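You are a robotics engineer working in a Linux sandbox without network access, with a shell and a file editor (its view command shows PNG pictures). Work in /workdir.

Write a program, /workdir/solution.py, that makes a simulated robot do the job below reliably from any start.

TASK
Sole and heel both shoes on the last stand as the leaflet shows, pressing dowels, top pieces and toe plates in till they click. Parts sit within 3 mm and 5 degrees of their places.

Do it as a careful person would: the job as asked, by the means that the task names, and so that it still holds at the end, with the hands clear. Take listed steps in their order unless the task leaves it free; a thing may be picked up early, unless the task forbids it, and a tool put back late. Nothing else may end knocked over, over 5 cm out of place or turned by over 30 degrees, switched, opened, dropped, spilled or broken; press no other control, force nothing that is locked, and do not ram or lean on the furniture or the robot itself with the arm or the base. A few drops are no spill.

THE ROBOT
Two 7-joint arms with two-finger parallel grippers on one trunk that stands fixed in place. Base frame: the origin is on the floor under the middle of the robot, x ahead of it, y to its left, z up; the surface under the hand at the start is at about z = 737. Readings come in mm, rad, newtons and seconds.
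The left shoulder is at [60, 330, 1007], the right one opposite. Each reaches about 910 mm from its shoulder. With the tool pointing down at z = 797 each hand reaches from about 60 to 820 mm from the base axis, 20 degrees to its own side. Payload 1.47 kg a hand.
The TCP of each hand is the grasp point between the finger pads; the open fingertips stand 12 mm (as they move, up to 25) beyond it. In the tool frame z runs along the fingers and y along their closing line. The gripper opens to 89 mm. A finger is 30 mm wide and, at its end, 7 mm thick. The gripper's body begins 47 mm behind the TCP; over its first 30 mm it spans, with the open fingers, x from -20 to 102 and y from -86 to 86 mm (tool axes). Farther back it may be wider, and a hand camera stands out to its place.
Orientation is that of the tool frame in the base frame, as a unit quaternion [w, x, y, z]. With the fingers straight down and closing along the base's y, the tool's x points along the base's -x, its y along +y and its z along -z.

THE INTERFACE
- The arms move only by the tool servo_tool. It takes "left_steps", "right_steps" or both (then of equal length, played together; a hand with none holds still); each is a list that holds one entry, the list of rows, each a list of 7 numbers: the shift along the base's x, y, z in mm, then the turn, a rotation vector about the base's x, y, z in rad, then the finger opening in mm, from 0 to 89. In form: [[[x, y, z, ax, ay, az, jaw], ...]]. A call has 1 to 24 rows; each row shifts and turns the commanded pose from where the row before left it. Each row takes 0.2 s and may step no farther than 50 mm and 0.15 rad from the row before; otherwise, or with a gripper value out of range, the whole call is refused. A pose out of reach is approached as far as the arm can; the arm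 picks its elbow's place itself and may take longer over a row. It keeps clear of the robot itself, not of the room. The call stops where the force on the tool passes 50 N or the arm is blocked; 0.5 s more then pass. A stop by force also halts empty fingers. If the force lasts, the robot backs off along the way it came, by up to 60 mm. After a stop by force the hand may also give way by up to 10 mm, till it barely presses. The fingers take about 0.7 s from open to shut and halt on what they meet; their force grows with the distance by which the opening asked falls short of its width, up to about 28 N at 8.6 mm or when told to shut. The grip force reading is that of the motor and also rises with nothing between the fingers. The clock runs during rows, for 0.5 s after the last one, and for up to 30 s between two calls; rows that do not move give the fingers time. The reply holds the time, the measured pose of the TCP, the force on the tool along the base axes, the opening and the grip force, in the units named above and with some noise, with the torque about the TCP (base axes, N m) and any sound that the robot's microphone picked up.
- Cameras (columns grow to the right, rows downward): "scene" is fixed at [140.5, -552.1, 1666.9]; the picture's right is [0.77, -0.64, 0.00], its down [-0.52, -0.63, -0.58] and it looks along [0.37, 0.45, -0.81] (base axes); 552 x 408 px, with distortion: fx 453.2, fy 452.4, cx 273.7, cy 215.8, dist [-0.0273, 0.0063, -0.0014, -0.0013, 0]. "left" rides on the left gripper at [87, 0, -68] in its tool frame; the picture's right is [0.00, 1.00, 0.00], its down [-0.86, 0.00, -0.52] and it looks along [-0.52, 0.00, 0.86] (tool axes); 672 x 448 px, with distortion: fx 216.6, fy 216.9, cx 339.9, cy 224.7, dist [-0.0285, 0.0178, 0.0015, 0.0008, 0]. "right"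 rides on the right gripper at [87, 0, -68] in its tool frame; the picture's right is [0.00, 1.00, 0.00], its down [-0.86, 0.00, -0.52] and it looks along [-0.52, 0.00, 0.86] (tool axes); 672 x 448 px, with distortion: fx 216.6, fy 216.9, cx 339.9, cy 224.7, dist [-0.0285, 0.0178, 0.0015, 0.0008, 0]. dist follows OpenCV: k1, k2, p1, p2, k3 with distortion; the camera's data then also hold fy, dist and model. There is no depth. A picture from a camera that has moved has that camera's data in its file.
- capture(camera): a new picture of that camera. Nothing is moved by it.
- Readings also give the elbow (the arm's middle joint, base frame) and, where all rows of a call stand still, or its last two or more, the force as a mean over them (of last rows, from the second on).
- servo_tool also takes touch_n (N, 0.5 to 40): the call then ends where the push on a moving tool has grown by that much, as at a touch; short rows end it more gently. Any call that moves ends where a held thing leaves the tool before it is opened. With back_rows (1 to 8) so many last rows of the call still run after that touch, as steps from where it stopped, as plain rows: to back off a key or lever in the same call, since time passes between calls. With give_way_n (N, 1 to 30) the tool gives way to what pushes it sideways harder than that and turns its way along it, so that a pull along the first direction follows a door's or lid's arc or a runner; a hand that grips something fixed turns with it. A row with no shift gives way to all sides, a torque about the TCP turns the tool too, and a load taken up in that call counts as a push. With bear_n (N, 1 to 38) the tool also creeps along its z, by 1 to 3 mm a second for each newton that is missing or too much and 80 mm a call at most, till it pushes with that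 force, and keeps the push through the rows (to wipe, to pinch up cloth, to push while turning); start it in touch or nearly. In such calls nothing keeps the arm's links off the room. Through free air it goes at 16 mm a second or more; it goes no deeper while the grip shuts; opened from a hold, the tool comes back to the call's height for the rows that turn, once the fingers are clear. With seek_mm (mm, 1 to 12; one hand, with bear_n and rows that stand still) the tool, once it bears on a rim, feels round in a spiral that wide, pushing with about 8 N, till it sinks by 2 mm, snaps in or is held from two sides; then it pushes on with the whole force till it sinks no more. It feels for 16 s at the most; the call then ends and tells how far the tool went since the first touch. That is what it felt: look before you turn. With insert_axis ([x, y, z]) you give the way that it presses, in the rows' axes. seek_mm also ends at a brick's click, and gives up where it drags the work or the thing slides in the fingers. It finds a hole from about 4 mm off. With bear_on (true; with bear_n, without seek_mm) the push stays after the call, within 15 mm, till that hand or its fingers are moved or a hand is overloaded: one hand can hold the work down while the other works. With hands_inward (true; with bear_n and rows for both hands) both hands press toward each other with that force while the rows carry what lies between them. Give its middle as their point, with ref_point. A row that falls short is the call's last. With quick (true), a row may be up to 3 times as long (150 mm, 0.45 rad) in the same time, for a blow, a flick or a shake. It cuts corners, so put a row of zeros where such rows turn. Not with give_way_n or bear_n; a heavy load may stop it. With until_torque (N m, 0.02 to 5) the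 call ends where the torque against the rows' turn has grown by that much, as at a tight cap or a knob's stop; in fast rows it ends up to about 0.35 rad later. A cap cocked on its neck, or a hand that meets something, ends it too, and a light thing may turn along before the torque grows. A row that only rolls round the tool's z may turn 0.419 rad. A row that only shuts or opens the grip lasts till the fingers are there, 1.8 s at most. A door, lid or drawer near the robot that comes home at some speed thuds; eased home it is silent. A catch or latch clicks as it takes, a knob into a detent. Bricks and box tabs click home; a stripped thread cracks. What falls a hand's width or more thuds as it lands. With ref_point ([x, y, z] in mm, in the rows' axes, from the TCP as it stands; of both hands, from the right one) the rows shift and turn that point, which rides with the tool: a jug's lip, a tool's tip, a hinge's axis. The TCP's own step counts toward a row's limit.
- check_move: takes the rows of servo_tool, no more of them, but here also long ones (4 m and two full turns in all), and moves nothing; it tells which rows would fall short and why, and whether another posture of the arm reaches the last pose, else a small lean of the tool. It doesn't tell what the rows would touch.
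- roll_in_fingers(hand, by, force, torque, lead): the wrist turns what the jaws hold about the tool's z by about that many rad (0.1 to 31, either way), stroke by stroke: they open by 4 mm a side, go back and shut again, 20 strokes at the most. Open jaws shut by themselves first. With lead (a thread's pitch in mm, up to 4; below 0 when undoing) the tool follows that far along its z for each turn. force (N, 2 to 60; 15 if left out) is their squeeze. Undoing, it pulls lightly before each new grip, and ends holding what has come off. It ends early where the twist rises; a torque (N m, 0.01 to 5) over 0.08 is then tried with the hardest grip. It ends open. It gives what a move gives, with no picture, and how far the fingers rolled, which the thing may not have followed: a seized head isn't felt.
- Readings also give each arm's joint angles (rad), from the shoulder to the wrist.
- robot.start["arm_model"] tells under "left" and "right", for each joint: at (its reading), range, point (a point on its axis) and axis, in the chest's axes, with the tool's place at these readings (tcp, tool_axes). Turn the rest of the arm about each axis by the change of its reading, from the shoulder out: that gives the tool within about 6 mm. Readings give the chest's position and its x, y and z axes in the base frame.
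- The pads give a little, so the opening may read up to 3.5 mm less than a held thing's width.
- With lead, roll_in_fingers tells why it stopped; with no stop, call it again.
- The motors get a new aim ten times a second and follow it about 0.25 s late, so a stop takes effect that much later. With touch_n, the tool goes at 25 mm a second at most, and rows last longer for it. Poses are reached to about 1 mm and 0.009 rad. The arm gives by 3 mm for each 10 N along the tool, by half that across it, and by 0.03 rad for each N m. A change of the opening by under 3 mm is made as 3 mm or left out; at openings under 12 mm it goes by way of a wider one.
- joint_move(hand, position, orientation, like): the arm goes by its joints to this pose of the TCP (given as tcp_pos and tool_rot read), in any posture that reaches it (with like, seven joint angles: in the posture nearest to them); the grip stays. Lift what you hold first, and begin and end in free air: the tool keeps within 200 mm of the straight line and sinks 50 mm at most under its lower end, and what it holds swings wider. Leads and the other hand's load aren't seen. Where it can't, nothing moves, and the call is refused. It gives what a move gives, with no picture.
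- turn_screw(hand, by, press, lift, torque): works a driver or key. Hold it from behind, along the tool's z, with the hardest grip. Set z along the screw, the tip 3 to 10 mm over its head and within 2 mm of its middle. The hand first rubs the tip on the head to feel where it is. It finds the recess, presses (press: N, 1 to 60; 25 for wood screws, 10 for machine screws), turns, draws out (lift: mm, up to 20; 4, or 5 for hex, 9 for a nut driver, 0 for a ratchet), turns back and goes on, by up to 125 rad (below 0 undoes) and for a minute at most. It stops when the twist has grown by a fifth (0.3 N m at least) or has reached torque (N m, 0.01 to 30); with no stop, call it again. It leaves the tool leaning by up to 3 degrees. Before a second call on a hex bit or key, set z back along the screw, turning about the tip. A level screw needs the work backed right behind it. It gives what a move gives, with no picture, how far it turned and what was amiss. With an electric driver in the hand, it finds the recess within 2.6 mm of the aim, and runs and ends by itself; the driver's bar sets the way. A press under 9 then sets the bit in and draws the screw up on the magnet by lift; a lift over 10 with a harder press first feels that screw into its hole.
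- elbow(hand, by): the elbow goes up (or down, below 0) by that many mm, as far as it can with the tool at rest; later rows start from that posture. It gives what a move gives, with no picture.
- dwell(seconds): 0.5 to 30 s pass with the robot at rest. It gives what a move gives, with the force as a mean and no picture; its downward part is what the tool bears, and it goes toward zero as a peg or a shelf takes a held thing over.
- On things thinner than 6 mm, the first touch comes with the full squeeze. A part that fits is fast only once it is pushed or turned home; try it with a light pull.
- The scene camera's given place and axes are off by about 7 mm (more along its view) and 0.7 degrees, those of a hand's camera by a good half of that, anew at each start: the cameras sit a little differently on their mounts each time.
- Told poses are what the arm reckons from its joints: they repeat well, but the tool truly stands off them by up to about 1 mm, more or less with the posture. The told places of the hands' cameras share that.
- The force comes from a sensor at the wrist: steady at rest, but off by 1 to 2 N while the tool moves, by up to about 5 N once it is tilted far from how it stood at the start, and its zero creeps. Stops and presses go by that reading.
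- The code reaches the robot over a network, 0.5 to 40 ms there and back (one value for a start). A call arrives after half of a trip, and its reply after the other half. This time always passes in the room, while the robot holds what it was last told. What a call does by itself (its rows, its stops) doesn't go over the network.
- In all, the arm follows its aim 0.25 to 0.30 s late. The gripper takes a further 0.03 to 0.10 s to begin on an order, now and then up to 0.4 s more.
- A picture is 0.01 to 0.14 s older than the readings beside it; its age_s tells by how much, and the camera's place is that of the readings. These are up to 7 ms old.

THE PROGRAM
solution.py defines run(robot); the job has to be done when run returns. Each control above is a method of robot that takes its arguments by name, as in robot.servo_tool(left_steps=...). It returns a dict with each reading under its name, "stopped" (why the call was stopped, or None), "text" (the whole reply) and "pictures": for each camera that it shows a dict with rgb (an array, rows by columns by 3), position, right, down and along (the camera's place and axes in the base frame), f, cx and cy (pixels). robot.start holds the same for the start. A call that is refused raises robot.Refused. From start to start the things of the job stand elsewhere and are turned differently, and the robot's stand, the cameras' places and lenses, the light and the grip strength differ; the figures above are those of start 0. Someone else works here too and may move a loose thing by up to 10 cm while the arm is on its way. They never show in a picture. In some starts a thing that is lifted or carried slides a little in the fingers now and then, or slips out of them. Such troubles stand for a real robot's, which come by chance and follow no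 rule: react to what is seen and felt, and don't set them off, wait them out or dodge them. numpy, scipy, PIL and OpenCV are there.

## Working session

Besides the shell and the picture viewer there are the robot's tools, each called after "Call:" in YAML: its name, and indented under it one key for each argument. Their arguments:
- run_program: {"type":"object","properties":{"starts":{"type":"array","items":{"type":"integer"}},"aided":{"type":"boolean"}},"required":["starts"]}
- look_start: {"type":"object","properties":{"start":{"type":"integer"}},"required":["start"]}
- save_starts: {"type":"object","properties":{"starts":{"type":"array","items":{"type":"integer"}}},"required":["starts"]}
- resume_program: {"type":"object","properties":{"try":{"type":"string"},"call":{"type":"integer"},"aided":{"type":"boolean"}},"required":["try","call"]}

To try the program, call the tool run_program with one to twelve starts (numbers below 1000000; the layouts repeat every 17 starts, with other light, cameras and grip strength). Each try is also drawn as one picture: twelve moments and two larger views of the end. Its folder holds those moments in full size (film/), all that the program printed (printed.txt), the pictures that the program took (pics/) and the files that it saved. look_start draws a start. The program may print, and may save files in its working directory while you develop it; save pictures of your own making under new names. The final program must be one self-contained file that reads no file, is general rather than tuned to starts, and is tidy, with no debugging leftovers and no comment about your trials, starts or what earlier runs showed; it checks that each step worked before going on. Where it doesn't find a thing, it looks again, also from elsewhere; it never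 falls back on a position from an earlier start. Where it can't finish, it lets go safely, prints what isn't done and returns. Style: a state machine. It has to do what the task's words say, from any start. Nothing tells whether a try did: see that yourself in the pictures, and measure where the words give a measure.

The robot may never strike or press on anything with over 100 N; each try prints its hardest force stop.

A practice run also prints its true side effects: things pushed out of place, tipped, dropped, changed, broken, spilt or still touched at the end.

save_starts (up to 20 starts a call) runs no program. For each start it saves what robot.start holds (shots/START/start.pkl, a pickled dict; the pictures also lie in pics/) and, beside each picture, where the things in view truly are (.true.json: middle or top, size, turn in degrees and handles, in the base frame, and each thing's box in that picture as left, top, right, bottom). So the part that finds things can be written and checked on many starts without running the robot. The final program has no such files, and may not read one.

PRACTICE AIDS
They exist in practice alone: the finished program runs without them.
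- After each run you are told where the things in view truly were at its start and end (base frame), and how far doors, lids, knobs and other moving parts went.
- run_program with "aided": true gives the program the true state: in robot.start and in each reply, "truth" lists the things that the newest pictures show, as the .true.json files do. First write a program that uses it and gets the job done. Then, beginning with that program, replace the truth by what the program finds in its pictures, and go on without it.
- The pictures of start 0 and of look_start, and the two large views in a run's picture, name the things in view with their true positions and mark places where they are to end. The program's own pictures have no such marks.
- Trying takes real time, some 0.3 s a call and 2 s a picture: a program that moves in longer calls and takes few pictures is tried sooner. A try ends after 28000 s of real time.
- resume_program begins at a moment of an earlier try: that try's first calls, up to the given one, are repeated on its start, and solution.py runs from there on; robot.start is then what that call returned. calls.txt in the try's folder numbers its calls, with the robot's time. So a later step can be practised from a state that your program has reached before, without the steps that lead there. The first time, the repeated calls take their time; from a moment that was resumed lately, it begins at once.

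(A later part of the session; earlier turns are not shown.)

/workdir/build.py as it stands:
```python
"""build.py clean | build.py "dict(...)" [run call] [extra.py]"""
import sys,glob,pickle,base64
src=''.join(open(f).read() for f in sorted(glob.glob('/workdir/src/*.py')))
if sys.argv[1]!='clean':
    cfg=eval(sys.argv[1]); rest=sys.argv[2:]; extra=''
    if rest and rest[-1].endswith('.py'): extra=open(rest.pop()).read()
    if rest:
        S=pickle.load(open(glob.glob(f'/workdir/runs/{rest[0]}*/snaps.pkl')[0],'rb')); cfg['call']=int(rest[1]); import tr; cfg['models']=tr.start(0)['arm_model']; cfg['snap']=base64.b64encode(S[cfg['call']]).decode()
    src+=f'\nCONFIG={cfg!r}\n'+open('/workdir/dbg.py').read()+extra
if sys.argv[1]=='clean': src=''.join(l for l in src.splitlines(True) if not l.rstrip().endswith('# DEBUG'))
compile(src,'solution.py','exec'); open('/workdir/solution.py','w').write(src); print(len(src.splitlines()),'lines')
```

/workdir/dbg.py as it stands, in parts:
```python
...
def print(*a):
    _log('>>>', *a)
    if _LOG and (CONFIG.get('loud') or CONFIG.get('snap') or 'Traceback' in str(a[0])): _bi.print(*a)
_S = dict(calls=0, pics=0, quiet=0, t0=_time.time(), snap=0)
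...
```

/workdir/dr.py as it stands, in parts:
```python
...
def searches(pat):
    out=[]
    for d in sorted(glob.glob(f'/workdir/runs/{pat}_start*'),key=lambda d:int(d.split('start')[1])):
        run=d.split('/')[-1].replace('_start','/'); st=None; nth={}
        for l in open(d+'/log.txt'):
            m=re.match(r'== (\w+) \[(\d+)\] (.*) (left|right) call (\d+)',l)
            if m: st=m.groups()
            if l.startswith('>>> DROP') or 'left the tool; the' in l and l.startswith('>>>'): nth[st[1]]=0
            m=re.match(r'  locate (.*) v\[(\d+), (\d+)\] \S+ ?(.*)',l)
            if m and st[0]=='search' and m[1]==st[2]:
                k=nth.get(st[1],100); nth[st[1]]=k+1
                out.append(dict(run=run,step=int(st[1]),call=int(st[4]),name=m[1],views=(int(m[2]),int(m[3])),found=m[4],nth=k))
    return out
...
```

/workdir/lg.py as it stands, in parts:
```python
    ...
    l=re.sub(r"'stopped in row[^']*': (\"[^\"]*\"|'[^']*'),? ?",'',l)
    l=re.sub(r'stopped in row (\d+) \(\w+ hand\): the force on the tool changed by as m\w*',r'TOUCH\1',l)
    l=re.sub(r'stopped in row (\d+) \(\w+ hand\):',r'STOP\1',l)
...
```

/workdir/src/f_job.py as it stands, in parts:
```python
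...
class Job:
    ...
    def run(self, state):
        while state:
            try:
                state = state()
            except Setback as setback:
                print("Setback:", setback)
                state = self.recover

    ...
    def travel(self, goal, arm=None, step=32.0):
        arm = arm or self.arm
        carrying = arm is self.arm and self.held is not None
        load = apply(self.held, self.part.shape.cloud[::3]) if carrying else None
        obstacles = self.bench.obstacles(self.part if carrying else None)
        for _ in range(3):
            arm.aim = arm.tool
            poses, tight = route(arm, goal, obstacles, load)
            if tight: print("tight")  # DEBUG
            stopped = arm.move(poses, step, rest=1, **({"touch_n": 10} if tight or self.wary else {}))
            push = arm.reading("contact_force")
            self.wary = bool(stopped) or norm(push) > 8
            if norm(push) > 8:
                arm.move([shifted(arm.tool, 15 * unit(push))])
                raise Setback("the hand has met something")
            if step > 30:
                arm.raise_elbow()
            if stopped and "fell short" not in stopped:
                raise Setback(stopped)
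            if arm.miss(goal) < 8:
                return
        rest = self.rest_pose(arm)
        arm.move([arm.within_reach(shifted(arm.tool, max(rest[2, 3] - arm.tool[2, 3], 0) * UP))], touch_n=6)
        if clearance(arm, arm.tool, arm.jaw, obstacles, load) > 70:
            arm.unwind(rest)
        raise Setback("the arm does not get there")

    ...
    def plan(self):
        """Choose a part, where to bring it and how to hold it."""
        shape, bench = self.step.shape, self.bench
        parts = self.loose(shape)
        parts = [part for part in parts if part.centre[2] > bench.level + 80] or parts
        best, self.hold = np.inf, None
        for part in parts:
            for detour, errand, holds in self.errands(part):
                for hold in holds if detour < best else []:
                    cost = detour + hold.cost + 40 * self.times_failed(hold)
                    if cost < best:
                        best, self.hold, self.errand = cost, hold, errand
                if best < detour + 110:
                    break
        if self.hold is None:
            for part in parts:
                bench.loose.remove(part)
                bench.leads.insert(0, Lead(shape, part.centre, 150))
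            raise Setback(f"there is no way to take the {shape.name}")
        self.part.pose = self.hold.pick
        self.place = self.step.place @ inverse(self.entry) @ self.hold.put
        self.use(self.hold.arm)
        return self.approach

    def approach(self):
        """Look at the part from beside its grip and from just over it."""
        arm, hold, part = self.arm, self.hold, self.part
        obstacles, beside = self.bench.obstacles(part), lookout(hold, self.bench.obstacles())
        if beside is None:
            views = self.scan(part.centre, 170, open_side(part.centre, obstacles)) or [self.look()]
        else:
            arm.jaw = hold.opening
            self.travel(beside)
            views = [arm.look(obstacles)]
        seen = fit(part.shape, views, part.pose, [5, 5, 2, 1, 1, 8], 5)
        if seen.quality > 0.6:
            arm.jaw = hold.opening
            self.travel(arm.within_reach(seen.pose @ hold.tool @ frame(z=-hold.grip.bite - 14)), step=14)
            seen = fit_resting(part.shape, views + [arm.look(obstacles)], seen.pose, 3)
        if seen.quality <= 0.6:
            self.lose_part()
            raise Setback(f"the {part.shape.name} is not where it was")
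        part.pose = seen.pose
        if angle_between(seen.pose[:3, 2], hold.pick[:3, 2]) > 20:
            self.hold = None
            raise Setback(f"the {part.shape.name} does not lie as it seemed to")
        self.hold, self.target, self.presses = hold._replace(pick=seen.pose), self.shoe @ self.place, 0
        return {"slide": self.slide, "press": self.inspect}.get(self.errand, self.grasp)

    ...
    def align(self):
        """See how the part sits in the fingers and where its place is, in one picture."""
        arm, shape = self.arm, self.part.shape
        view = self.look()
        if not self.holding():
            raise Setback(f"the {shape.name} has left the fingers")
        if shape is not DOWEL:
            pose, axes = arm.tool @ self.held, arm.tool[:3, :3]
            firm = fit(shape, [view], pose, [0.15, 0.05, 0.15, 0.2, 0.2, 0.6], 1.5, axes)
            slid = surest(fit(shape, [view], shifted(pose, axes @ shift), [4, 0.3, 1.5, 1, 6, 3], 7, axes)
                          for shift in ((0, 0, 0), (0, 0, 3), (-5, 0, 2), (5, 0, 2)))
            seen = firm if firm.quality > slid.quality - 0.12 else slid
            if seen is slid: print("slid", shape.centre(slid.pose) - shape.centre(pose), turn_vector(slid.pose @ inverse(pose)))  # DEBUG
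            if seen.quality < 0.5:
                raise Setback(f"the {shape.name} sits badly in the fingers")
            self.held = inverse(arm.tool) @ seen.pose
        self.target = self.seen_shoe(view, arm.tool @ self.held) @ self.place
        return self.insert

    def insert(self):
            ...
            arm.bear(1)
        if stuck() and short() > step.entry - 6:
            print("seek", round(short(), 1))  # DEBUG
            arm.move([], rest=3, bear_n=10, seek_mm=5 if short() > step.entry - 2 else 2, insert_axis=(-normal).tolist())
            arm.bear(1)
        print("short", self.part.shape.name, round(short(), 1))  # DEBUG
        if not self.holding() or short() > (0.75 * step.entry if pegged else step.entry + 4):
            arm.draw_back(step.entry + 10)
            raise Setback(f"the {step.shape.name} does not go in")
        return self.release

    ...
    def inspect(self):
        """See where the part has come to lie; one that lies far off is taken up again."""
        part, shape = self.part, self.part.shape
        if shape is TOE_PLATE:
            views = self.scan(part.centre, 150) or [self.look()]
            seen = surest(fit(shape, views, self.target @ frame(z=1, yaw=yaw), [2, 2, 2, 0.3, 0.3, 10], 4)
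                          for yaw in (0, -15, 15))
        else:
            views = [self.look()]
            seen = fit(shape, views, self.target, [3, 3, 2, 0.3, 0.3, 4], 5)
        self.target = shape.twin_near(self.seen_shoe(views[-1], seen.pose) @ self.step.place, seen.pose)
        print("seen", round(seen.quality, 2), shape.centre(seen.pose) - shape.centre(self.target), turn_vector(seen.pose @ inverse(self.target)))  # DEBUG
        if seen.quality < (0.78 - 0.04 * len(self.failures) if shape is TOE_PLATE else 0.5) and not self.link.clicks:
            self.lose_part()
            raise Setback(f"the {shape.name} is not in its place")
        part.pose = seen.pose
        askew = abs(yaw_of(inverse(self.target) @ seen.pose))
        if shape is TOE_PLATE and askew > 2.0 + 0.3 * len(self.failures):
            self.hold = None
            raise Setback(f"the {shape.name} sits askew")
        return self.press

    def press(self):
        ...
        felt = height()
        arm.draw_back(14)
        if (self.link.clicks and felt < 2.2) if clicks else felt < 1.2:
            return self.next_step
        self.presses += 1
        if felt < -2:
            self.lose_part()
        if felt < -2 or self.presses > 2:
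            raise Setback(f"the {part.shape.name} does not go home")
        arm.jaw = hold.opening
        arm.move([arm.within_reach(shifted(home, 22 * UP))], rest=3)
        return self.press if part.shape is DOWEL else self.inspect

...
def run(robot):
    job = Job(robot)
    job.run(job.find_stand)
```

Call:
run_program:
  starts: [16]
  aided: true

```text
start 16: the program ran to its end; ended at 411 s after 168 calls; force stops 0; side effects: none; picture: runs/037_start16/film.png
truly, at the start (base frame, mm): steel shank middle [377.0, -506.0, 760.0], turned -1.0 degrees; cork filler middle [446.0, -445.0, 760.0], turned -1.0 degrees; leather sole middle [448.0, -258.0, 769.0], turned -1.0 degrees; dark heel lift middle [345.0, -356.0, 762.0], turned -1.0 degrees; pale heel lift middle [545.0, -361.0, 762.0], turned -1.0 degrees; dark heel lift middle [445.0, -358.0, 762.0], turned -1.0 degrees; steel shank middle [484.0, 384.0, 760.0], turned -12.0 degrees; cork filler middle [537.0, 309.0, 760.0], turned -12.0 degrees; leather sole middle [628.0, -34.0, 746.0], turned -16.0 degrees; dark heel lift middle [419.0, 245.0, 762.0], turned -12.0 degrees; pale heel lift middle [615.0, 205.0, 762.0], turned -12.0 degrees; dark heel lift middle [517.0, 225.0, 762.0], turned -12.0 degrees; heel dowel middle [470.0, -507.0, 770.0], turned -1.0 degrees; heel dowel middle [515.0, -508.0, 770.0], turned -1.0 degrees; rubber top piece middle [343.0, -444.0, 763.0], turned -1.0 degrees; toe plate middle [329.0, -582.0, 749.0], turned -113.0 degrees
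truly, at the end (base frame, mm): steel shank middle [433.0, -23.0, 870.0], turned 180.0 degrees; cork filler middle [446.0, -445.0, 760.0], turned -1.0 degrees; leather sole middle [448.0, -258.0, 769.0], turned -1.0 degrees; dark heel lift middle [343.0, -356.0, 762.0], turned -3.0 degrees; pale heel lift middle [545.0, -361.0, 762.0], turned -1.0 degrees; dark heel lift middle [445.0, -358.0, 762.0], turned -1.0 degrees; steel shank middle [432.0, -142.0, 870.0], turned -1.0 degrees; leather sole middle [628.0, -34.0, 746.0], turned -16.0 degrees; dark heel lift middle [419.0, 245.0, 762.0], turned -12.0 degrees; pale heel lift middle [615.0, 205.0, 762.0], turned -12.0 degrees; dark heel lift middle [517.0, 225.0, 762.0], turned -12.0 degrees; heel dowel middle [470.0, -507.0, 770.0], turned -1.0 degrees; heel dowel middle [515.0, -508.0, 770.0], turned -1.0 degrees; rubber top piece middle [343.0, -444.0, 763.0], turned -1.0 degrees; toe plate middle [329.0, -582.0, 749.0], turned -113.0 degrees; rubber top piece middle [436.0, 331.0, 763.0], turned -12.0 degrees
DROP [  60. -243.   24.]
Setback: dropped
FOUND [  78. -248. -113.] t0/0 err [-0. -0.  1.]
HOLD l 101 14 (0, 0, 0, 0) 
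slid [-1.35 -0.01 -1.21] [ 0.17  1.22 -0.46]
short shank 2.9
seen 0.96 [-0.68 -0.13 -0.59] [ 0.    0.   -0.12]
before -0.4
HOLD r 202 66 (0, 0, 0, 0) via set down
tight
Setback: the fingers do not get round the part
HOLD r 193 66 (0, 0, 0, 0) via set down
tight
tight
Setback: the grip has missed
FOUND [  90. -246. -114.] t0/0 err [ 0. -1.  0.]
HOLD r 117 67 (0, 0, 0, 0) via set down
tight
FOUND [160.  60.  16.] t0/0 err [ 1. -0.  0.]
DROP [91. 60. 27.]
Setback: dropped
FOUND [81. 69.  7.] t13/11 err [ 0. -1. -1.]
short shank 3.7
seen 0.92 [-1.03 -0.43 -0.97] [-0.05 -0.07  0.05]
before -0.3
calls 168 pics 40 real 466
```

```bash
cd /workdir && cat mc.out | sed 's/\. */ /g'; python3 build.py "dict(drops=range(20), seed=1, cap=1900, looks=10, hook=dict(carry='drop',give_up='skip_on',search='count_search'))" x9.py
```

```text
>>> 2f Counter({'set down*': 14, 'set down': 6, 'NONE': 4}) time [25 1 39 5] L4[ 189 102 -114 ] L6[ 151 135 -114 ] L2[ 144 -273 -114 ] L4[  98 -218 -114 ]
2256 lines
```

Call:
run_program:
  starts: [0,2,3,5,7,9,12,14]
  aided: true

```text
start 0: the program ran to its end; ended at 2379 s after 900 calls; force stops 1, the hardest at 50 N; side effects: shoe top left on the floor; picture: runs/038_start0/film.png
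truly, at the start (base frame, mm): steel shank middle [380.0, -387.0, 757.0], turned -3.0 degrees; cork filler middle [451.0, -328.0, 757.0], turned -3.0 degrees; leather sole middle [459.0, -141.0, 765.0], turned -3.0 degrees; dark heel lift middle [352.0, -235.0, 758.0], turned -3.0 degrees; pale heel lift middle [552.0, -246.0, 758.0], turned -3.0 degrees; dark heel lift middle [452.0, -241.0, 758.0], turned -3.0 degrees; steel shank middle [492.0, 453.0, 757.0], turned -5.0 degrees; cork filler middle [554.0, 384.0, 757.0], turned -5.0 degrees; leather sole middle [708.0, 156.0, 757.0], turned 176.0 degrees; dark heel lift middle [442.0, 307.0, 758.0], turned -5.0 degrees; pale heel lift middle [641.0, 288.0, 758.0], turned -5.0 degrees; dark heel lift middle [542.0, 298.0, 758.0], turned -5.0 degrees; heel dowel middle [472.0, -390.0, 766.0], turned -3.0 degrees; heel dowel middle [517.0, -393.0, 766.0], turned -3.0 degrees; rubber top piece middle [347.0, -323.0, 760.0], turned -3.0 degrees; toe plate middle [605.0, -420.0, 742.0], turned -34.0 degrees
truly, at the end (base frame, mm): steel shank middle [462.0, -86.0, 739.0], turned -5.0 degrees; leather sole middle [495.0, -26.0, 871.0], turned -4.0 degrees; dark heel lift middle [387.0, -84.0, 755.0], turned -4.0 degrees; pale heel lift middle [553.0, -246.0, 758.0], turned -3.0 degrees; dark heel lift middle [429.0, -105.0, 751.0], turned 22.0 degrees; cork filler middle [564.0, 90.0, 874.0], turned -4.0 degrees; leather sole middle [771.0, 100.0, 745.0], turned -137.0 degrees; dark heel lift middle [407.0, -20.0, 881.0], turned -4.0 degrees; pale heel lift middle [407.0, -20.0, 875.0], turned -4.0 degrees; dark heel lift middle [407.0, -20.0, 869.0], turned -4.0 degrees; heel dowel middle [401.0, 101.0, 869.0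], turned 74.0 degrees; rubber top piece middle [283.0, -170.0, 2.0], turned -119.0 degrees; toe plate middle [603.0, -38.0, 877.0], turned -3.0 degrees; heel dowel middle [471.0, 289.0, 750.0], turned 84.0 degrees; rubber top piece middle [407.0, -20.0, 889.0], turned -5.0 degrees; toe plate middle [596.0, 491.0, 745.0], turned -147.0 degrees

start 2: the program ran to its end; ended at 2824 s after 1298 calls; force stops 0; side effects: none; picture: runs/038_start2/film.png
truly, at the start (base frame, mm): steel shank middle [447.0, -523.0, 763.0], turned 8.0 degrees; cork filler middle [505.0, -451.0, 763.0], turned 8.0 degrees; leather sole middle [477.0, -266.0, 771.0], turned 8.0 degrees; dark heel lift middle [390.0, -379.0, 764.0], turned 8.0 degrees; pale heel lift middle [588.0, -351.0, 764.0], turned 8.0 degrees; dark heel lift middle [489.0, -365.0, 764.0], turned 8.0 degrees; steel shank middle [416.0, 408.0, 763.0], turned 10.0 degrees; cork filler middle [493.0, 358.0, 763.0], turned 10.0 degrees; leather sole middle [524.0, 174.0, 771.0], turned 10.0 degrees; dark heel lift middle [406.0, 254.0, 764.0], turned 10.0 degrees; pale heel lift middle [603.0, 289.0, 764.0], turned 10.0 degrees; dark heel lift middle [505.0, 272.0, 764.0], turned 10.0 degrees; heel dowel middle [538.0, -508.0, 772.0], turned 8.0 degrees; heel dowel middle [583.0, -502.0, 772.0], turned 8.0 degrees; rubber top piece middle [403.0, -466.0, 765.0], turned 8.0 degrees; toe plate middle [633.0, -524.0, 748.0], turned -65.0 degrees
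truly, at the end (base frame, mm): leather sole middle [501.0, -105.0, 881.0], turned 1.0 degrees; dark heel lift middle [409.0, 14.0, 887.0], turned 2.0 degrees; pale heel lift middle [406.0, 15.0, 881.0], turned 2.0 degrees; dark heel lift middle [403.0, 15.0, 875.0], turned -3.0 degrees; leather sole middle [498.0, 16.0, 877.0], turned 2.0 degrees; dark heel lift middle [406.0, 252.0, 764.0], turned 11.0 degrees; pale heel lift middle [511.0, 187.0, 755.0], turned 19.0 degrees; dark heel lift middle [404.0, 71.0, 756.0], turned 103.0 degrees; heel dowel middle [399.0, -107.0, 874.0], turned 76.0 degrees; rubber top piece middle [410.0, 14.0, 895.0], turned 2.0 degrees; toe plate middle [606.0, 23.0, 883.0], turned 1.0 degrees; heel dowel middle [429.0, -106.0, 874.0], turned -75.0 degrees; rubber top piece middle [402.0, 82.0, 760.0], turned 2.0 degrees; toe plate middle [636.0, 66.0, 751.0], turned -163.0 degrees; parts board middle [492.0, -373.0, 759.0], turned -82.0 degrees; wax tin middle [382.0, -662.0, 756.0], turned -88.0 degrees

start 3: the program ran to its end; ended at 2628 s after 1185 calls; force stops 0; side effects: caddy tin was pushed out of place; picture: runs/038_start3/film.png
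truly, at the start (base frame, mm): steel shank middle [497.0, -411.0, 768.0], turned 8.0 degrees; cork filler middle [555.0, -340.0, 768.0], turned 8.0 degrees; leather sole middle [527.0, -155.0, 776.0], turned 8.0 degrees; dark heel lift middle [441.0, -268.0, 769.0], turned 8.0 degrees; pale heel lift middle [639.0, -240.0, 769.0], turned 8.0 degrees; dark heel lift middle [540.0, -254.0, 769.0], turned 8.0 degrees; steel shank middle [419.0, 462.0, 768.0], turned 20.0 degrees; cork filler middle [504.0, 426.0, 768.0], turned 20.0 degrees; leather sole middle [567.0, 250.0, 776.0], turned 20.0 degrees; dark heel lift middle [437.0, 309.0, 769.0], turned 20.0 degrees; pale heel lift middle [625.0, 378.0, 769.0], turned 20.0 degrees; dark heel lift middle [531.0, 343.0, 769.0], turned 20.0 degrees; heel dowel middle [589.0, -397.0, 777.0], turned 8.0 degrees; heel dowel middle [633.0, -390.0, 777.0], turned 8.0 degrees; rubber top piece middle [453.0, -355.0, 770.0], turned 8.0 degrees; toe plate middle [444.0, -495.0, 756.0], turned 111.0 degrees
truly, at the end (base frame, mm): leather sole middle [511.0, -36.0, 882.0], turned 6.0 degrees; dark heel lift middle [423.0, -45.0, 892.0], turned 10.0 degrees; pale heel lift middle [423.0, -45.0, 886.0], turned 9.0 degrees; dark heel lift middle [423.0, -45.0, 880.0], turned 8.0 degrees; leather sole middle [497.0, 83.0, 882.0], turned 6.0 degrees; dark heel lift middle [409.0, 73.0, 880.0], turned 7.0 degrees; pale heel lift middle [409.0, 73.0, 886.0], turned 6.0 degrees; dark heel lift middle [409.0, 73.0, 892.0], turned 6.0 degrees; rubber top piece middle [423.0, -45.0, 900.0], turned 7.0 degrees; toe plate middle [454.0, -539.0, 756.0], turned 31.0 degrees; rubber top piece middle [409.0, 74.0, 900.0], turned 6.0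 degrees; toe plate middle [620.0, 126.0, 758.0], turned 110.0 degrees; wax tin middle [420.0, -596.0, 761.0], turned -115.0 degrees; parts board middle [530.0, 351.0, 764.0], turned -70.0 degrees; cream jar middle [490.0, -677.0, 772.0], turned -83.0 degrees; parts board middle [543.0, -263.0, 764.0], turned -82.0 degrees

start 5: the program ran to its end; ended at 2840 s after 1579 calls; force stops 2, the hardest at 52 N; side effects: none; picture: runs/038_start5/film.png
truly, at the start (base frame, mm): steel shank middle [484.0, -445.0, 751.0], turned 5.0 degrees; cork filler middle [545.0, -377.0, 751.0], turned 5.0 degrees; leather sole middle [527.0, -190.0, 759.0], turned 5.0 degrees; dark heel lift middle [435.0, -299.0, 752.0], turned 5.0 degrees; pale heel lift middle [634.0, -281.0, 752.0], turned 5.0 degrees; dark heel lift middle [534.0, -290.0, 752.0], turned 5.0 degrees; steel shank middle [564.0, 448.0, 751.0], turned -10.0 degrees; cork filler middle [619.0, 374.0, 751.0], turned -10.0 degrees; leather sole middle [749.0, 155.0, 752.0], turned -179.0 degrees; dark heel lift middle [502.0, 307.0, 752.0], turned -10.0 degrees; pale heel lift middle [699.0, 271.0, 752.0], turned -10.0 degrees; dark heel lift middle [600.0, 289.0, 752.0], turned -10.0 degrees; heel dowel middle [576.0, -435.0, 760.0], turned 5.0 degrees; heel dowel middle [621.0, -431.0, 760.0], turned 5.0 degrees; rubber top piece middle [442.0, -387.0, 754.0], turned 5.0 degrees; toe plate middle [543.0, -504.0, 739.0], turned 148.0 degrees
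truly, at the end (base frame, mm): leather sole middle [557.0, -79.0, 866.0], turned 0.0 degrees; dark heel lift middle [469.0, -78.0, 870.0], turned 0.0 degrees; pale heel lift middle [635.0, -280.0, 752.0], turned 2.0 degrees; dark heel lift middle [442.0, -72.0, 864.0], turned 152.0 degrees; steel shank middle [542.0, 40.0, 861.0], turned -1.0 degrees; cork filler middle [618.0, 41.0, 868.0], turned 0.0 degrees; leather sole middle [682.0, 109.0, 740.0], turned 171.0 degrees; dark heel lift middle [503.0, 319.0, 752.0], turned -10.0 degrees; pale heel lift middle [700.0, 283.0, 752.0], turned -10.0 degrees; dark heel lift middle [469.0, -78.0, 876.0], turned 0.0 degrees; heel dowel middle [455.0, -78.0, 863.0], turned 45.0 degrees; heel dowel middle [456.0, 42.0, 862.0], turned 16.0 degrees; rubber top piece middle [442.0, -387.0, 754.0], turned 5.0 degrees; toe plate middle [586.0, -321.0, 748.0], turned 71.0 degrees; heel dowel middle [656.0, 442.0, 760.0], turned -10.0 degrees; rubber top piece middle [519.0, 406.0, 754.0], turned -10.0 degrees

start 7: the program ran to its end; ended at 2622 s after 1154 calls; force stops 1, the hardest at 50 N; side effects: pressed on wallx+ with the arm or base; picture: runs/038_start7/film.png
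truly, at the start (base frame, mm): steel shank middle [382.0, -426.0, 757.0], turned 0.0 degrees; cork filler middle [449.0, -363.0, 757.0], turned 0.0 degrees; leather sole middle [446.0, -176.0, 765.0], turned 0.0 degrees; dark heel lift middle [346.0, -276.0, 758.0], turned 0.0 degrees; pale heel lift middle [546.0, -275.0, 758.0], turned 0.0 degrees; dark heel lift middle [446.0, -276.0, 758.0], turned 0.0 degrees; steel shank middle [454.0, 428.0, 757.0], turned -4.0 degrees; cork filler middle [517.0, 361.0, 757.0], turned -4.0 degrees; leather sole middle [502.0, 174.0, 765.0], turned -4.0 degrees; dark heel lift middle [408.0, 281.0, 758.0], turned -4.0 degrees; pale heel lift middle [607.0, 268.0, 758.0], turned -4.0 degrees; dark heel lift middle [508.0, 274.0, 758.0], turned -4.0 degrees; heel dowel middle [475.0, -424.0, 766.0], turned 0.0 degrees; heel dowel middle [520.0, -423.0, 766.0], turned 0.0 degrees; rubber top piece middle [346.0, -364.0, 760.0], turned 0.0 degrees; toe plate middle [608.0, -221.0, 745.0], turned 23.0 degrees
truly, at the end (base frame, mm): leather sole middle [461.0, -47.0, 871.0], turned 3.0 degrees; dark heel lift middle [343.0, -271.0, 758.0], turned -1.0 degrees; pale heel lift middle [368.0, 69.0, 875.0], turned 3.0 degrees; dark heel lift middle [368.0, 69.0, 881.0], turned 3.0 degrees; leather sole middle [455.0, 74.0, 871.0], turned 3.0 degrees; dark heel lift middle [367.0, 69.0, 869.0], turned 3.0 degrees; dark heel lift middle [373.0, -51.0, 869.0], turned 3.0 degrees; rubber top piece middle [367.0, 69.0, 889.0], turned 3.0 degrees; toe plate middle [519.0, -34.0, 745.0], turned -120.0 degrees; rubber top piece middle [369.0, 370.0, 755.0], turned -5.0 degrees; toe plate middle [569.0, -46.0, 878.0], turned 2.0 degrees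; wax tin middle [352.0, -608.0, 751.0], turned -87.0 degrees; parts board middle [447.0, -284.0, 754.0], turned -90.0 degrees; parts board middle [509.0, 282.0, 754.0], turned -94.0 degrees; cream jar middle [396.0, -686.0, 761.0], turned -87.0 degrees; dauber middle [349.0, -743.0, 776.0], turned -87.0 degrees

start 9: the program ran to its end; ended at 2579 s after 1179 calls; force stops 0; side effects: none; picture: runs/038_start9/film.png
truly, at the start (base frame, mm): steel shank middle [457.0, -362.0, 762.0], turned -7.0 degrees; cork filler middle [532.0, -308.0, 762.0], turned -7.0 degrees; leather sole middle [553.0, -122.0, 770.0], turned -7.0 degrees; dark heel lift middle [440.0, -209.0, 763.0], turned -7.0 degrees; pale heel lift middle [638.0, -234.0, 763.0], turned -7.0 degrees; dark heel lift middle [539.0, -221.0, 763.0], turned -7.0 degrees; steel shank middle [675.0, 456.0, 762.0], turned -23.0 degrees; cork filler middle [712.0, 372.0, 762.0], turned -23.0 degrees; leather sole middle [637.0, 201.0, 770.0], turned -23.0 degrees; dark heel lift middle [583.0, 332.0, 763.0], turned -23.0 degrees; pale heel lift middle [767.0, 254.0, 763.0], turned -23.0 degrees; dark heel lift middle [675.0, 293.0, 763.0], turned -23.0 degrees; heel dowel middle [549.0, -372.0, 771.0], turned -7.0 degrees; heel dowel middle [594.0, -377.0, 771.0], turned -7.0 degrees; rubber top piece middle [429.0, -296.0, 765.0], turned -7.0 degrees; toe plate middle [546.0, -466.0, 750.0], turned -5.0 degrees
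truly, at the end (base frame, mm): leather sole middle [570.0, -17.0, 876.0], turned -5.0 degrees; dark heel lift middle [483.0, -9.0, 886.0], turned -4.0 degrees; pale heel lift middle [483.0, -9.0, 880.0], turned -4.0 degrees; dark heel lift middle [492.0, 110.0, 874.0], turned -2.0 degrees; leather sole middle [579.0, 106.0, 876.0], turned -3.0 degrees; dark heel lift middle [491.0, 110.0, 886.0], turned -1.0 degrees; pale heel lift middle [491.0, 110.0, 880.0], turned -2.0 degrees; dark heel lift middle [483.0, -10.0, 874.0], turned -5.0 degrees; rubber top piece middle [430.0, -297.0, 765.0], turned -8.0 degrees; toe plate middle [641.0, 103.0, 897.0], turned 147.0 degrees; rubber top piece middle [491.0, -10.0, 898.0], turned -13.0 degrees; toe plate middle [678.0, -29.0, 882.0], turned -4.0 degrees; wax tin middle [391.0, -559.0, 756.0], turned -95.0 degrees; cream jar middle [425.0, -642.0, 766.0], turned -95.0 degrees; dauber middle [370.0, -693.0, 781.0], turned -95.0 degrees; parts board middle [540.0, -230.0, 759.0], turned -97.0 degrees

start 12: the program ran to its end; ended at 4405 s after 1786 calls; force stops 2, the hardest at 52 N; side effects: none; picture: runs/038_start12/film.png
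truly, at the start (base frame, mm): steel shank middle [358.0, -574.0, 759.0], turned -2.0 degrees; cork filler middle [428.0, -514.0, 759.0], turned -2.0 degrees; leather sole middle [434.0, -327.0, 767.0], turned -2.0 degrees; dark heel lift middle [328.0, -423.0, 760.0], turned -2.0 degrees; pale heel lift middle [528.0, -431.0, 760.0], turned -2.0 degrees; dark heel lift middle [428.0, -427.0, 760.0], turned -2.0 degrees; steel shank middle [474.0, 323.0, 759.0], turned -6.0 degrees; cork filler middle [534.0, 253.0, 759.0], turned -6.0 degrees; leather sole middle [512.0, 68.0, 767.0], turned -6.0 degrees; dark heel lift middle [422.0, 178.0, 760.0], turned -6.0 degrees; pale heel lift middle [621.0, 157.0, 760.0], turned -6.0 degrees; dark heel lift middle [521.0, 168.0, 760.0], turned -6.0 degrees; heel dowel middle [451.0, -576.0, 768.0], turned -2.0 degrees; heel dowel middle [496.0, -578.0, 768.0], turned -2.0 degrees; rubber top piece middle [325.0, -511.0, 762.0], turned -2.0 degrees; toe plate middle [474.0, -635.0, 747.0], turned -30.0 degrees
truly, at the end (base frame, mm): steel shank middle [415.0, -250.0, 741.0], turned 13.0 degrees; leather sole middle [478.0, -179.0, 873.0], turned -4.0 degrees; dark heel lift middle [391.0, -172.0, 883.0], turned -4.0 degrees; pale heel lift middle [398.0, -54.0, 878.0], turned -3.0 degrees; dark heel lift middle [390.0, -173.0, 871.0], turned -4.0 degrees; cork filler middle [603.0, -115.0, 741.0], turned -113.0 degrees; leather sole middle [487.0, -59.0, 876.0], turned -4.0 degrees; dark heel lift middle [398.0, -53.0, 884.0], turned -3.0 degrees; pale heel lift middle [391.0, -173.0, 877.0], turned -4.0 degrees; dark heel lift middle [399.0, -54.0, 872.0], turned -4.0 degrees; rubber top piece middle [391.0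, -173.0, 891.0], turned -5.0 degrees; toe plate middle [595.0, -62.0, 884.0], turned -4.0 degrees; rubber top piece middle [398.0, -49.0, 891.0], turned 16.0 degrees; toe plate middle [587.0, -190.0, 880.0], turned -6.0 degrees; parts board middle [429.0, -435.0, 756.0], turned -92.0 degrees; wax tin middle [308.0, -724.0, 753.0], turned -94.0 degrees

start 14: the program ran to its end; ended at 2965 s after 1403 calls; force stops 0; side effects: none; picture: runs/038_start14/film.png
truly, at the start (base frame, mm): steel shank middle [493.0, -388.0, 751.0], turned -6.0 degrees; cork filler middle [567.0, -333.0, 751.0], turned -6.0 degrees; leather sole middle [502.0, -145.0, 754.0], turned -2.0 degrees; dark heel lift middle [473.0, -235.0, 752.0], turned -6.0 degrees; pale heel lift middle [672.0, -257.0, 752.0], turned -6.0 degrees; dark heel lift middle [573.0, -246.0, 752.0], turned -6.0 degrees; steel shank middle [550.0, 473.0, 751.0], turned -8.0 degrees; cork filler middle [607.0, 401.0, 751.0], turned -8.0 degrees; leather sole middle [578.0, 216.0, 759.0], turned -8.0 degrees; dark heel lift middle [492.0, 330.0, 752.0], turned -8.0 degrees; pale heel lift middle [690.0, 301.0, 752.0], turned -8.0 degrees; dark heel lift middle [591.0, 315.0, 752.0], turned -8.0 degrees; heel dowel middle [585.0, -396.0, 760.0], turned -6.0 degrees; heel dowel middle [630.0, -401.0, 760.0], turned -6.0 degrees; rubber top piece middle [464.0, -323.0, 753.0], turned -6.0 degrees; toe plate middle [557.0, -454.0, 739.0], turned -11.0 degrees
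truly, at the end (base frame, mm): leather sole middle [582.0, -19.0, 865.0], turned -6.0 degrees; dark heel lift middle [495.0, -11.0, 875.0], turned -7.0 degrees; leather sole middle [595.0, 101.0, 865.0], turned -5.0 degrees; dark heel lift middle [410.0, 134.0, 754.0], turned -142.0 degrees; pale heel lift middle [495.0, -11.0, 869.0], turned -7.0 degrees; dark heel lift middle [494.0, -10.0, 863.0], turned -6.0 degrees; heel dowel middle [514.0, -267.0, 744.0], turned 111.0 degrees; rubber top piece middle [464.0, -322.0, 753.0], turned -6.0 degrees; heel dowel middle [510.0, -12.0, 862.0], turned 124.0 degrees; toe plate middle [690.0, -34.0, 871.0], turned -5.0 degrees; wax tin middle [392.0, -558.0, 745.0], turned -96.0 degrees; cream jar middle [424.0, -641.0, 755.0], turned -96.0 degrees; dauber middle [368.0, -691.0, 770.0], turned -96.0 degrees; parts board middle [594.0, 323.0, 748.0], turned -98.0 degrees; parts board middle [573.0, -254.0, 748.0], turned -96.0 degrees; edge dye bottle middle [403.0, -750.0, 769.0], turned -96.0 degrees
```

```bash
cd /workdir; cat mc.out | sed 's/\. */ /g' | cut -c1-400; cat > ds.py <<'EOF'
#!/usr/bin/env python3
# ds.py run[/start] [width]: drop-test summary, only steps that gave up or had many setbacks
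import sys,re,glob
from collections import Counter
pat=sys.argv[1].replace('/','_start'); W=int(sys.argv[2]) if len(sys.argv)>2 else 330; drops=Counter(); fails=Counter()
SHORT={'there is no way':'NOWAY','not where it was':'notthere','does not lie as':'lies','do not get round':'notround','grip has missed':'missed','does not go in':'notin','does not go home':'nothome','sits badly':'badly','left the':'SLIP','askew':'askew','not in its place':'notplace','met something':'MET','force on the tool':'TOUCH','not get there':'noreach','blocked':'BLOCKED'}
for d in sorted(glob.glob('/workdir/runs/'+pat) or glob.glob('/workdir/runs/'+pat+'_*'),key=lambda d:int(d.split('start')[-1])):
    steps={}
    for l in open(d+'/log.txt'):
        m=re.match(r'== (\w+) \[(\d+)\] (.*) (left|right) call (\d+)',l)
        if m:
            name=m[3]; cur=steps.setdefault(int(m[2]),[name,f'{m[4][0].upper()} #{m[5]}'])
            if m[1]=='search': cur.append('S')
        elif l.startswith('>>>'):
            t=re.sub(r'\s+',' ',l[4:].strip()).replace('[ ','[').replace(' ]',']').replace('.','')
            if t.startswith('DROP'): drops[name]+=1; cur.append('D'+t[5:])
            elif t.startswith(('FOUND','FALSE')): cur.append(re.sub(r' err \[(-?[01] ?){3}\]','',t).replace('FOUND ','F'))
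            elif t.startswith('GIVE'): fails[name]+=1; cur.append('GIVEUP')
            elif 'via' in t: cur.append('via-'+t.split('via ')[1][:3])
            elif t.startswith('Setback') and 'dropped' not in t: cur.append('!'+next((v for k,v in SHORT.items() if k in t),t[9:50]))
            elif t.startswith('Traceback'): cur.append('!!!CRASH')
        elif 'leant' in l: cur.append('!!!LEANT')
    print('#',d.split('/')[-1])
    for k,v in steps.items():
        t=' '.join(v); t=re.sub(r'(S ){2,}',lambda m:f'S{len(m[0])//2} ',t)
        if 'GIVEUP' in t or t.count('!')>2 or '-a' in sys.argv: print(' ',k,t if len(t)<W else t[:W-40]+'…'+t[-38:])
print({k:f'{fails[k]}/{v}' for k,v in drops.items()})
EOF
chmod +x ds.py; ./ds.py 038
```

```text
>>> 2f Counter({'set down*': 14, 'set down': 6, 'NONE': 4}) time [25 1 39 5] L4[ 189 102 -114 ] L6[ 151 135 -114 ] L2[ 144 -273 -114 ] L4[  98 -218 -114 ]
>>> 16f Counter({'set down*': 13, 'set down': 11}) time [24 83 3]
>>> 5 Counter({'insert': 10, 'set down': 9, 'NONE': 4, 'set down*': 1}) time [168 5 743 3] L16[ 123 -224 -112 ] L1[  73 -132 -112 ] L2[  51 375 -112 ] L4[ 105 127 -112 ]
>>> 0 Counter({'insert': 14, 'set down*': 5, 'set down': 4, 'NONE': 1}) time [ 56 1 197 2] L6[  67 209 -115 ]
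>>> 2 Counter({'insert': 10, 'set down*': 10, 'NONE': 3, 'set down': 1}) time [31 3 74 9] L6[ 151 135 -114 ] L13[  67 -113 -112 ] L4[  98 -218 -114 ]
>>> 16 Counter({'insert': 24}) time [ 0 7 32 8]
# 038_start0
  1 shank L #100 !NOWAY S F[73 -122 -123] t0/180 err [-1 -0 -2] via-set !notround !NOWAY S F[72 -122 -123] t0/180 err [-2 0 -2] via-set !notround !NOWAY S8 GIVEUP
  7 dowel L #478 via-set !missed S4 FALSE [60 252 -116] t54/1 err [73 187 -125] via-set !notthere S FALSE [58 250 -115] t121/1 err [72 185 -124] via-set !missed S FALSE [56 249 -110] t90/1 err [70 184 -119] !NOWAY S FALSE [56 249 -110] t90/1 err [70 184 -119] !NOWAY S FALSE [56 249 -108] t90/1… t90/1 err [71 187 -120] !NOWAY GIVEUP
  8 sole L #583 D[235 78 57] S F[369 86 -112] t175/174 err [1 -0 3] !NOWAY S F[367 84 -110] t175/174 err [-2 -2 4] !NOWAY S F[368 85 -112] t174/174 err [-0 -0 3] !NOWAY S F[368 86 -111] t175/174 err [-0 -0 4] !NOWAY S F[370 86 -111] t174/174 err [1 0 4] !NOWAY S F[371 85 -112] t174/174 err [2 …0] t174/174 err [0 -0 4] !NOWAY GIVEUP
# 038_start2
  6 dowel L #400 S10 D[-3 27 59] GIVEUP
  7 dowel L #500 S2 F[71 36 -109] t90/90 !NOWAY S2 F[71 35 -107] t90/90 !NOWAY S5 F[74 36 -108] t90/90 err [5 1 -0] !NOWAY S GIVEUP
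  9 sole R #608 D[84 -157 53] S F[43 -164 -112] t11/11 !nothome !nothome !nothome !nothome !notplace S F[102 -65 15] t3/3 !nothome !nothome !nothome !nothome GIVEUP
  19 toe plate L #1108 D[216 69 50] !notin !askew !notplace S F[186 75 31] t53/59 err [-5 1 3] !askew
# 038_start3
  18 toe plate R #1049 D[7 -458 50] S F[1 -572 -122] t180/180 err [-0 1 -6] !notthere S9 via-set !notthere GIVEUP
  19 toe plate L #1114 S5 F[1 -574 -124] t180/180 err [0 -1 -8] via-set !notthere S5 F[1 -574 -123] t180/180 err [-0 -1 -7] via-set !missed GIVEUP
# 038_start5
  5 dowel R #288 !notthere S10 !notthere D[135 -335 -28] GIVEUP
  7 dowel L #474 !notthere S FALSE [7 81 -108] t90/2 err [6 21 -115] !notthere S FALSE [5 80 -108] t95/2 err [5 20 -114] via-set !missed S !TOUCH S !noreach S FALSE [7 81 -109] t90/2 err [6 21 -115] via-set !missed S2 !noreach S F[7 80 -109] t90/90 via-set !missed S F[7 81 -108] t90/90 via-set…err [-1 -2 0] via-set !notthere GIVEUP
  8 sole L #1116 !noreach !noreach !noreach !noreach !noreach !noreach !noreach !noreach !notthere S F[294 181 -103] t6/6 D[248 128 50] GIVEUP
  15 dark lift R #1221 D[14 -60 46] !nothome !nothome !nothome !nothome !nothome !nothome !notplace !notthere S F[146 319 -102] t0/0 !notplace GIVEUP
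# 038_start7
  7 dowel L #381 !notround !notround !notround !notround via-set !missed S FALSE [50 97 -108] t90/180 err [47 40 -117] via-set S FALSE [165 55 19] t91/180 err [164 4 10] D[121 57 38] S FALSE [136 52 21] t90/180 err [136 -2 13] !nothome S FALSE [19 47 2] t90/180 err [19 -12 -7]
  13 pale lift R #750 D[15 -59 46] S5 !!!LEANT !!!LEANT !BLOCKED S5 GIVEUP
  19 toe plate L #1063 !NOWAY S F[161 -51 -119] t180/180 err [-0 -0 -4] !NOWAY S F[161 -49 -119] t180/180 err [-0 1 -4] !NOWAY S F[160 -51 -122] t180/180 err [-1 -1 -7] !NOWAY S4 F[163 -47 -113] t53/180 err [1 3 2] !NOWAY S F[161 -49 -122] t180/180 err [-0 1 -7] !NOWAY S2 GIVEUP
# 038_start9
  16 top piece L #776 D[15 61 48] S10 !notin !notin GIVEUP
  17 top piece R #905 S3 FALSE [-7 235 -115] t180/0 err [55 583 -14] via-set S2 FALSE [159 -59 24] t0/0 err [197 278 125] D[14 -60 48] S5 GIVEUP
  19 toe plate L #1074 via-set S F[-38 98 -122] t180/180 err [0 -0 -6] via-set S9 GIVEUP
# 038_start12
  1 shank L #96 via-set !missed S F[38 -117 -123] t0/0 via-set !notround via-set !notround via-set !SLIP S F[44 -135 -122] t0/0 !noreach !noreach !noreach !noreach !noreach !noreach GIVEUP
  2 cork filler L #172 !noreach !noreach !noreach !noreach !noreach D[160 80 33] S2 F[167 95 -119] t180/180 err [0 -1 3] via-set !missed S F[167 95 -119] t180/180 err [0 -1 3] via-set !notround !TOUCH !NOWAY GIVEUP
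  3 cork filler R #274 !TOUCH !TOUCH !TOUCH !TOUCH !TOUCH !TOUCH !TOUCH !TOUCH D[73 -396 -20] S F[72 -396 -104] t0/0
  7 dowel L #526 via-set S F[165 59 16] t88/90 via-set !missed S F[165 59 16] t96/90 !missed S F[169 61 15] t90/90 via-set S F[161 57 15] t90/90 via-set S F[169 61 16] t90/90 via-set !missed S F[171 60 14] t91/90 via-set !missed S F[172 61 15] t90/90 via-set !SLIP S F[168 63 15] t91/90 via-set !notround via-set !notround GIVEUP
  19 toe plate L #1439 via-set !notround via-set !notround via-set !notthere S F[113 -507 -115] t53/59 err [-5 3 2] via-set S F[156 55 33] t60/61 err [-4 -4 2] D[210 63 50] S F[215 59 33] t49/49 err [4 -4 4] !nothome !nothome !notin !nothome !nothome GIVEUP
# 038_start14
  2 cork filler L #136 D[123 210 33] S10 GIVEUP
  7 dowel L #431 via-set !notround via-set !notround !missed S F[59 -314 -111] t90/90 !notthere S F[59 -314 -111] t90/90 !notround !missed S F[59 -314 -111] t90/90 !NOWAY S F[59 -313 -110] t90/90 via-set !notround via-set !notround !missed GIVEUP
  14 dark lift R #1015 S10 D[14 -60 46] GIVEUP
  16 dark lift L #1126 S10 GIVEUP
  19 toe plate L #1332 !NOWAY S F[134 -115 -122] t180/180 err [-1 1 -6] !NOWAY S4 F[137 -114 -117] t53/180 err [2 1 -1] !NOWAY S5 GIVEUP
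{'shank': '2/14', 'cork filler': '2/16', 'dowel': '7/27', 'sole': '3/16', 'dark lift': '3/23', 'pale lift': '1/12', 'top piece': '2/9', 'toe plate': '6/9'}
```

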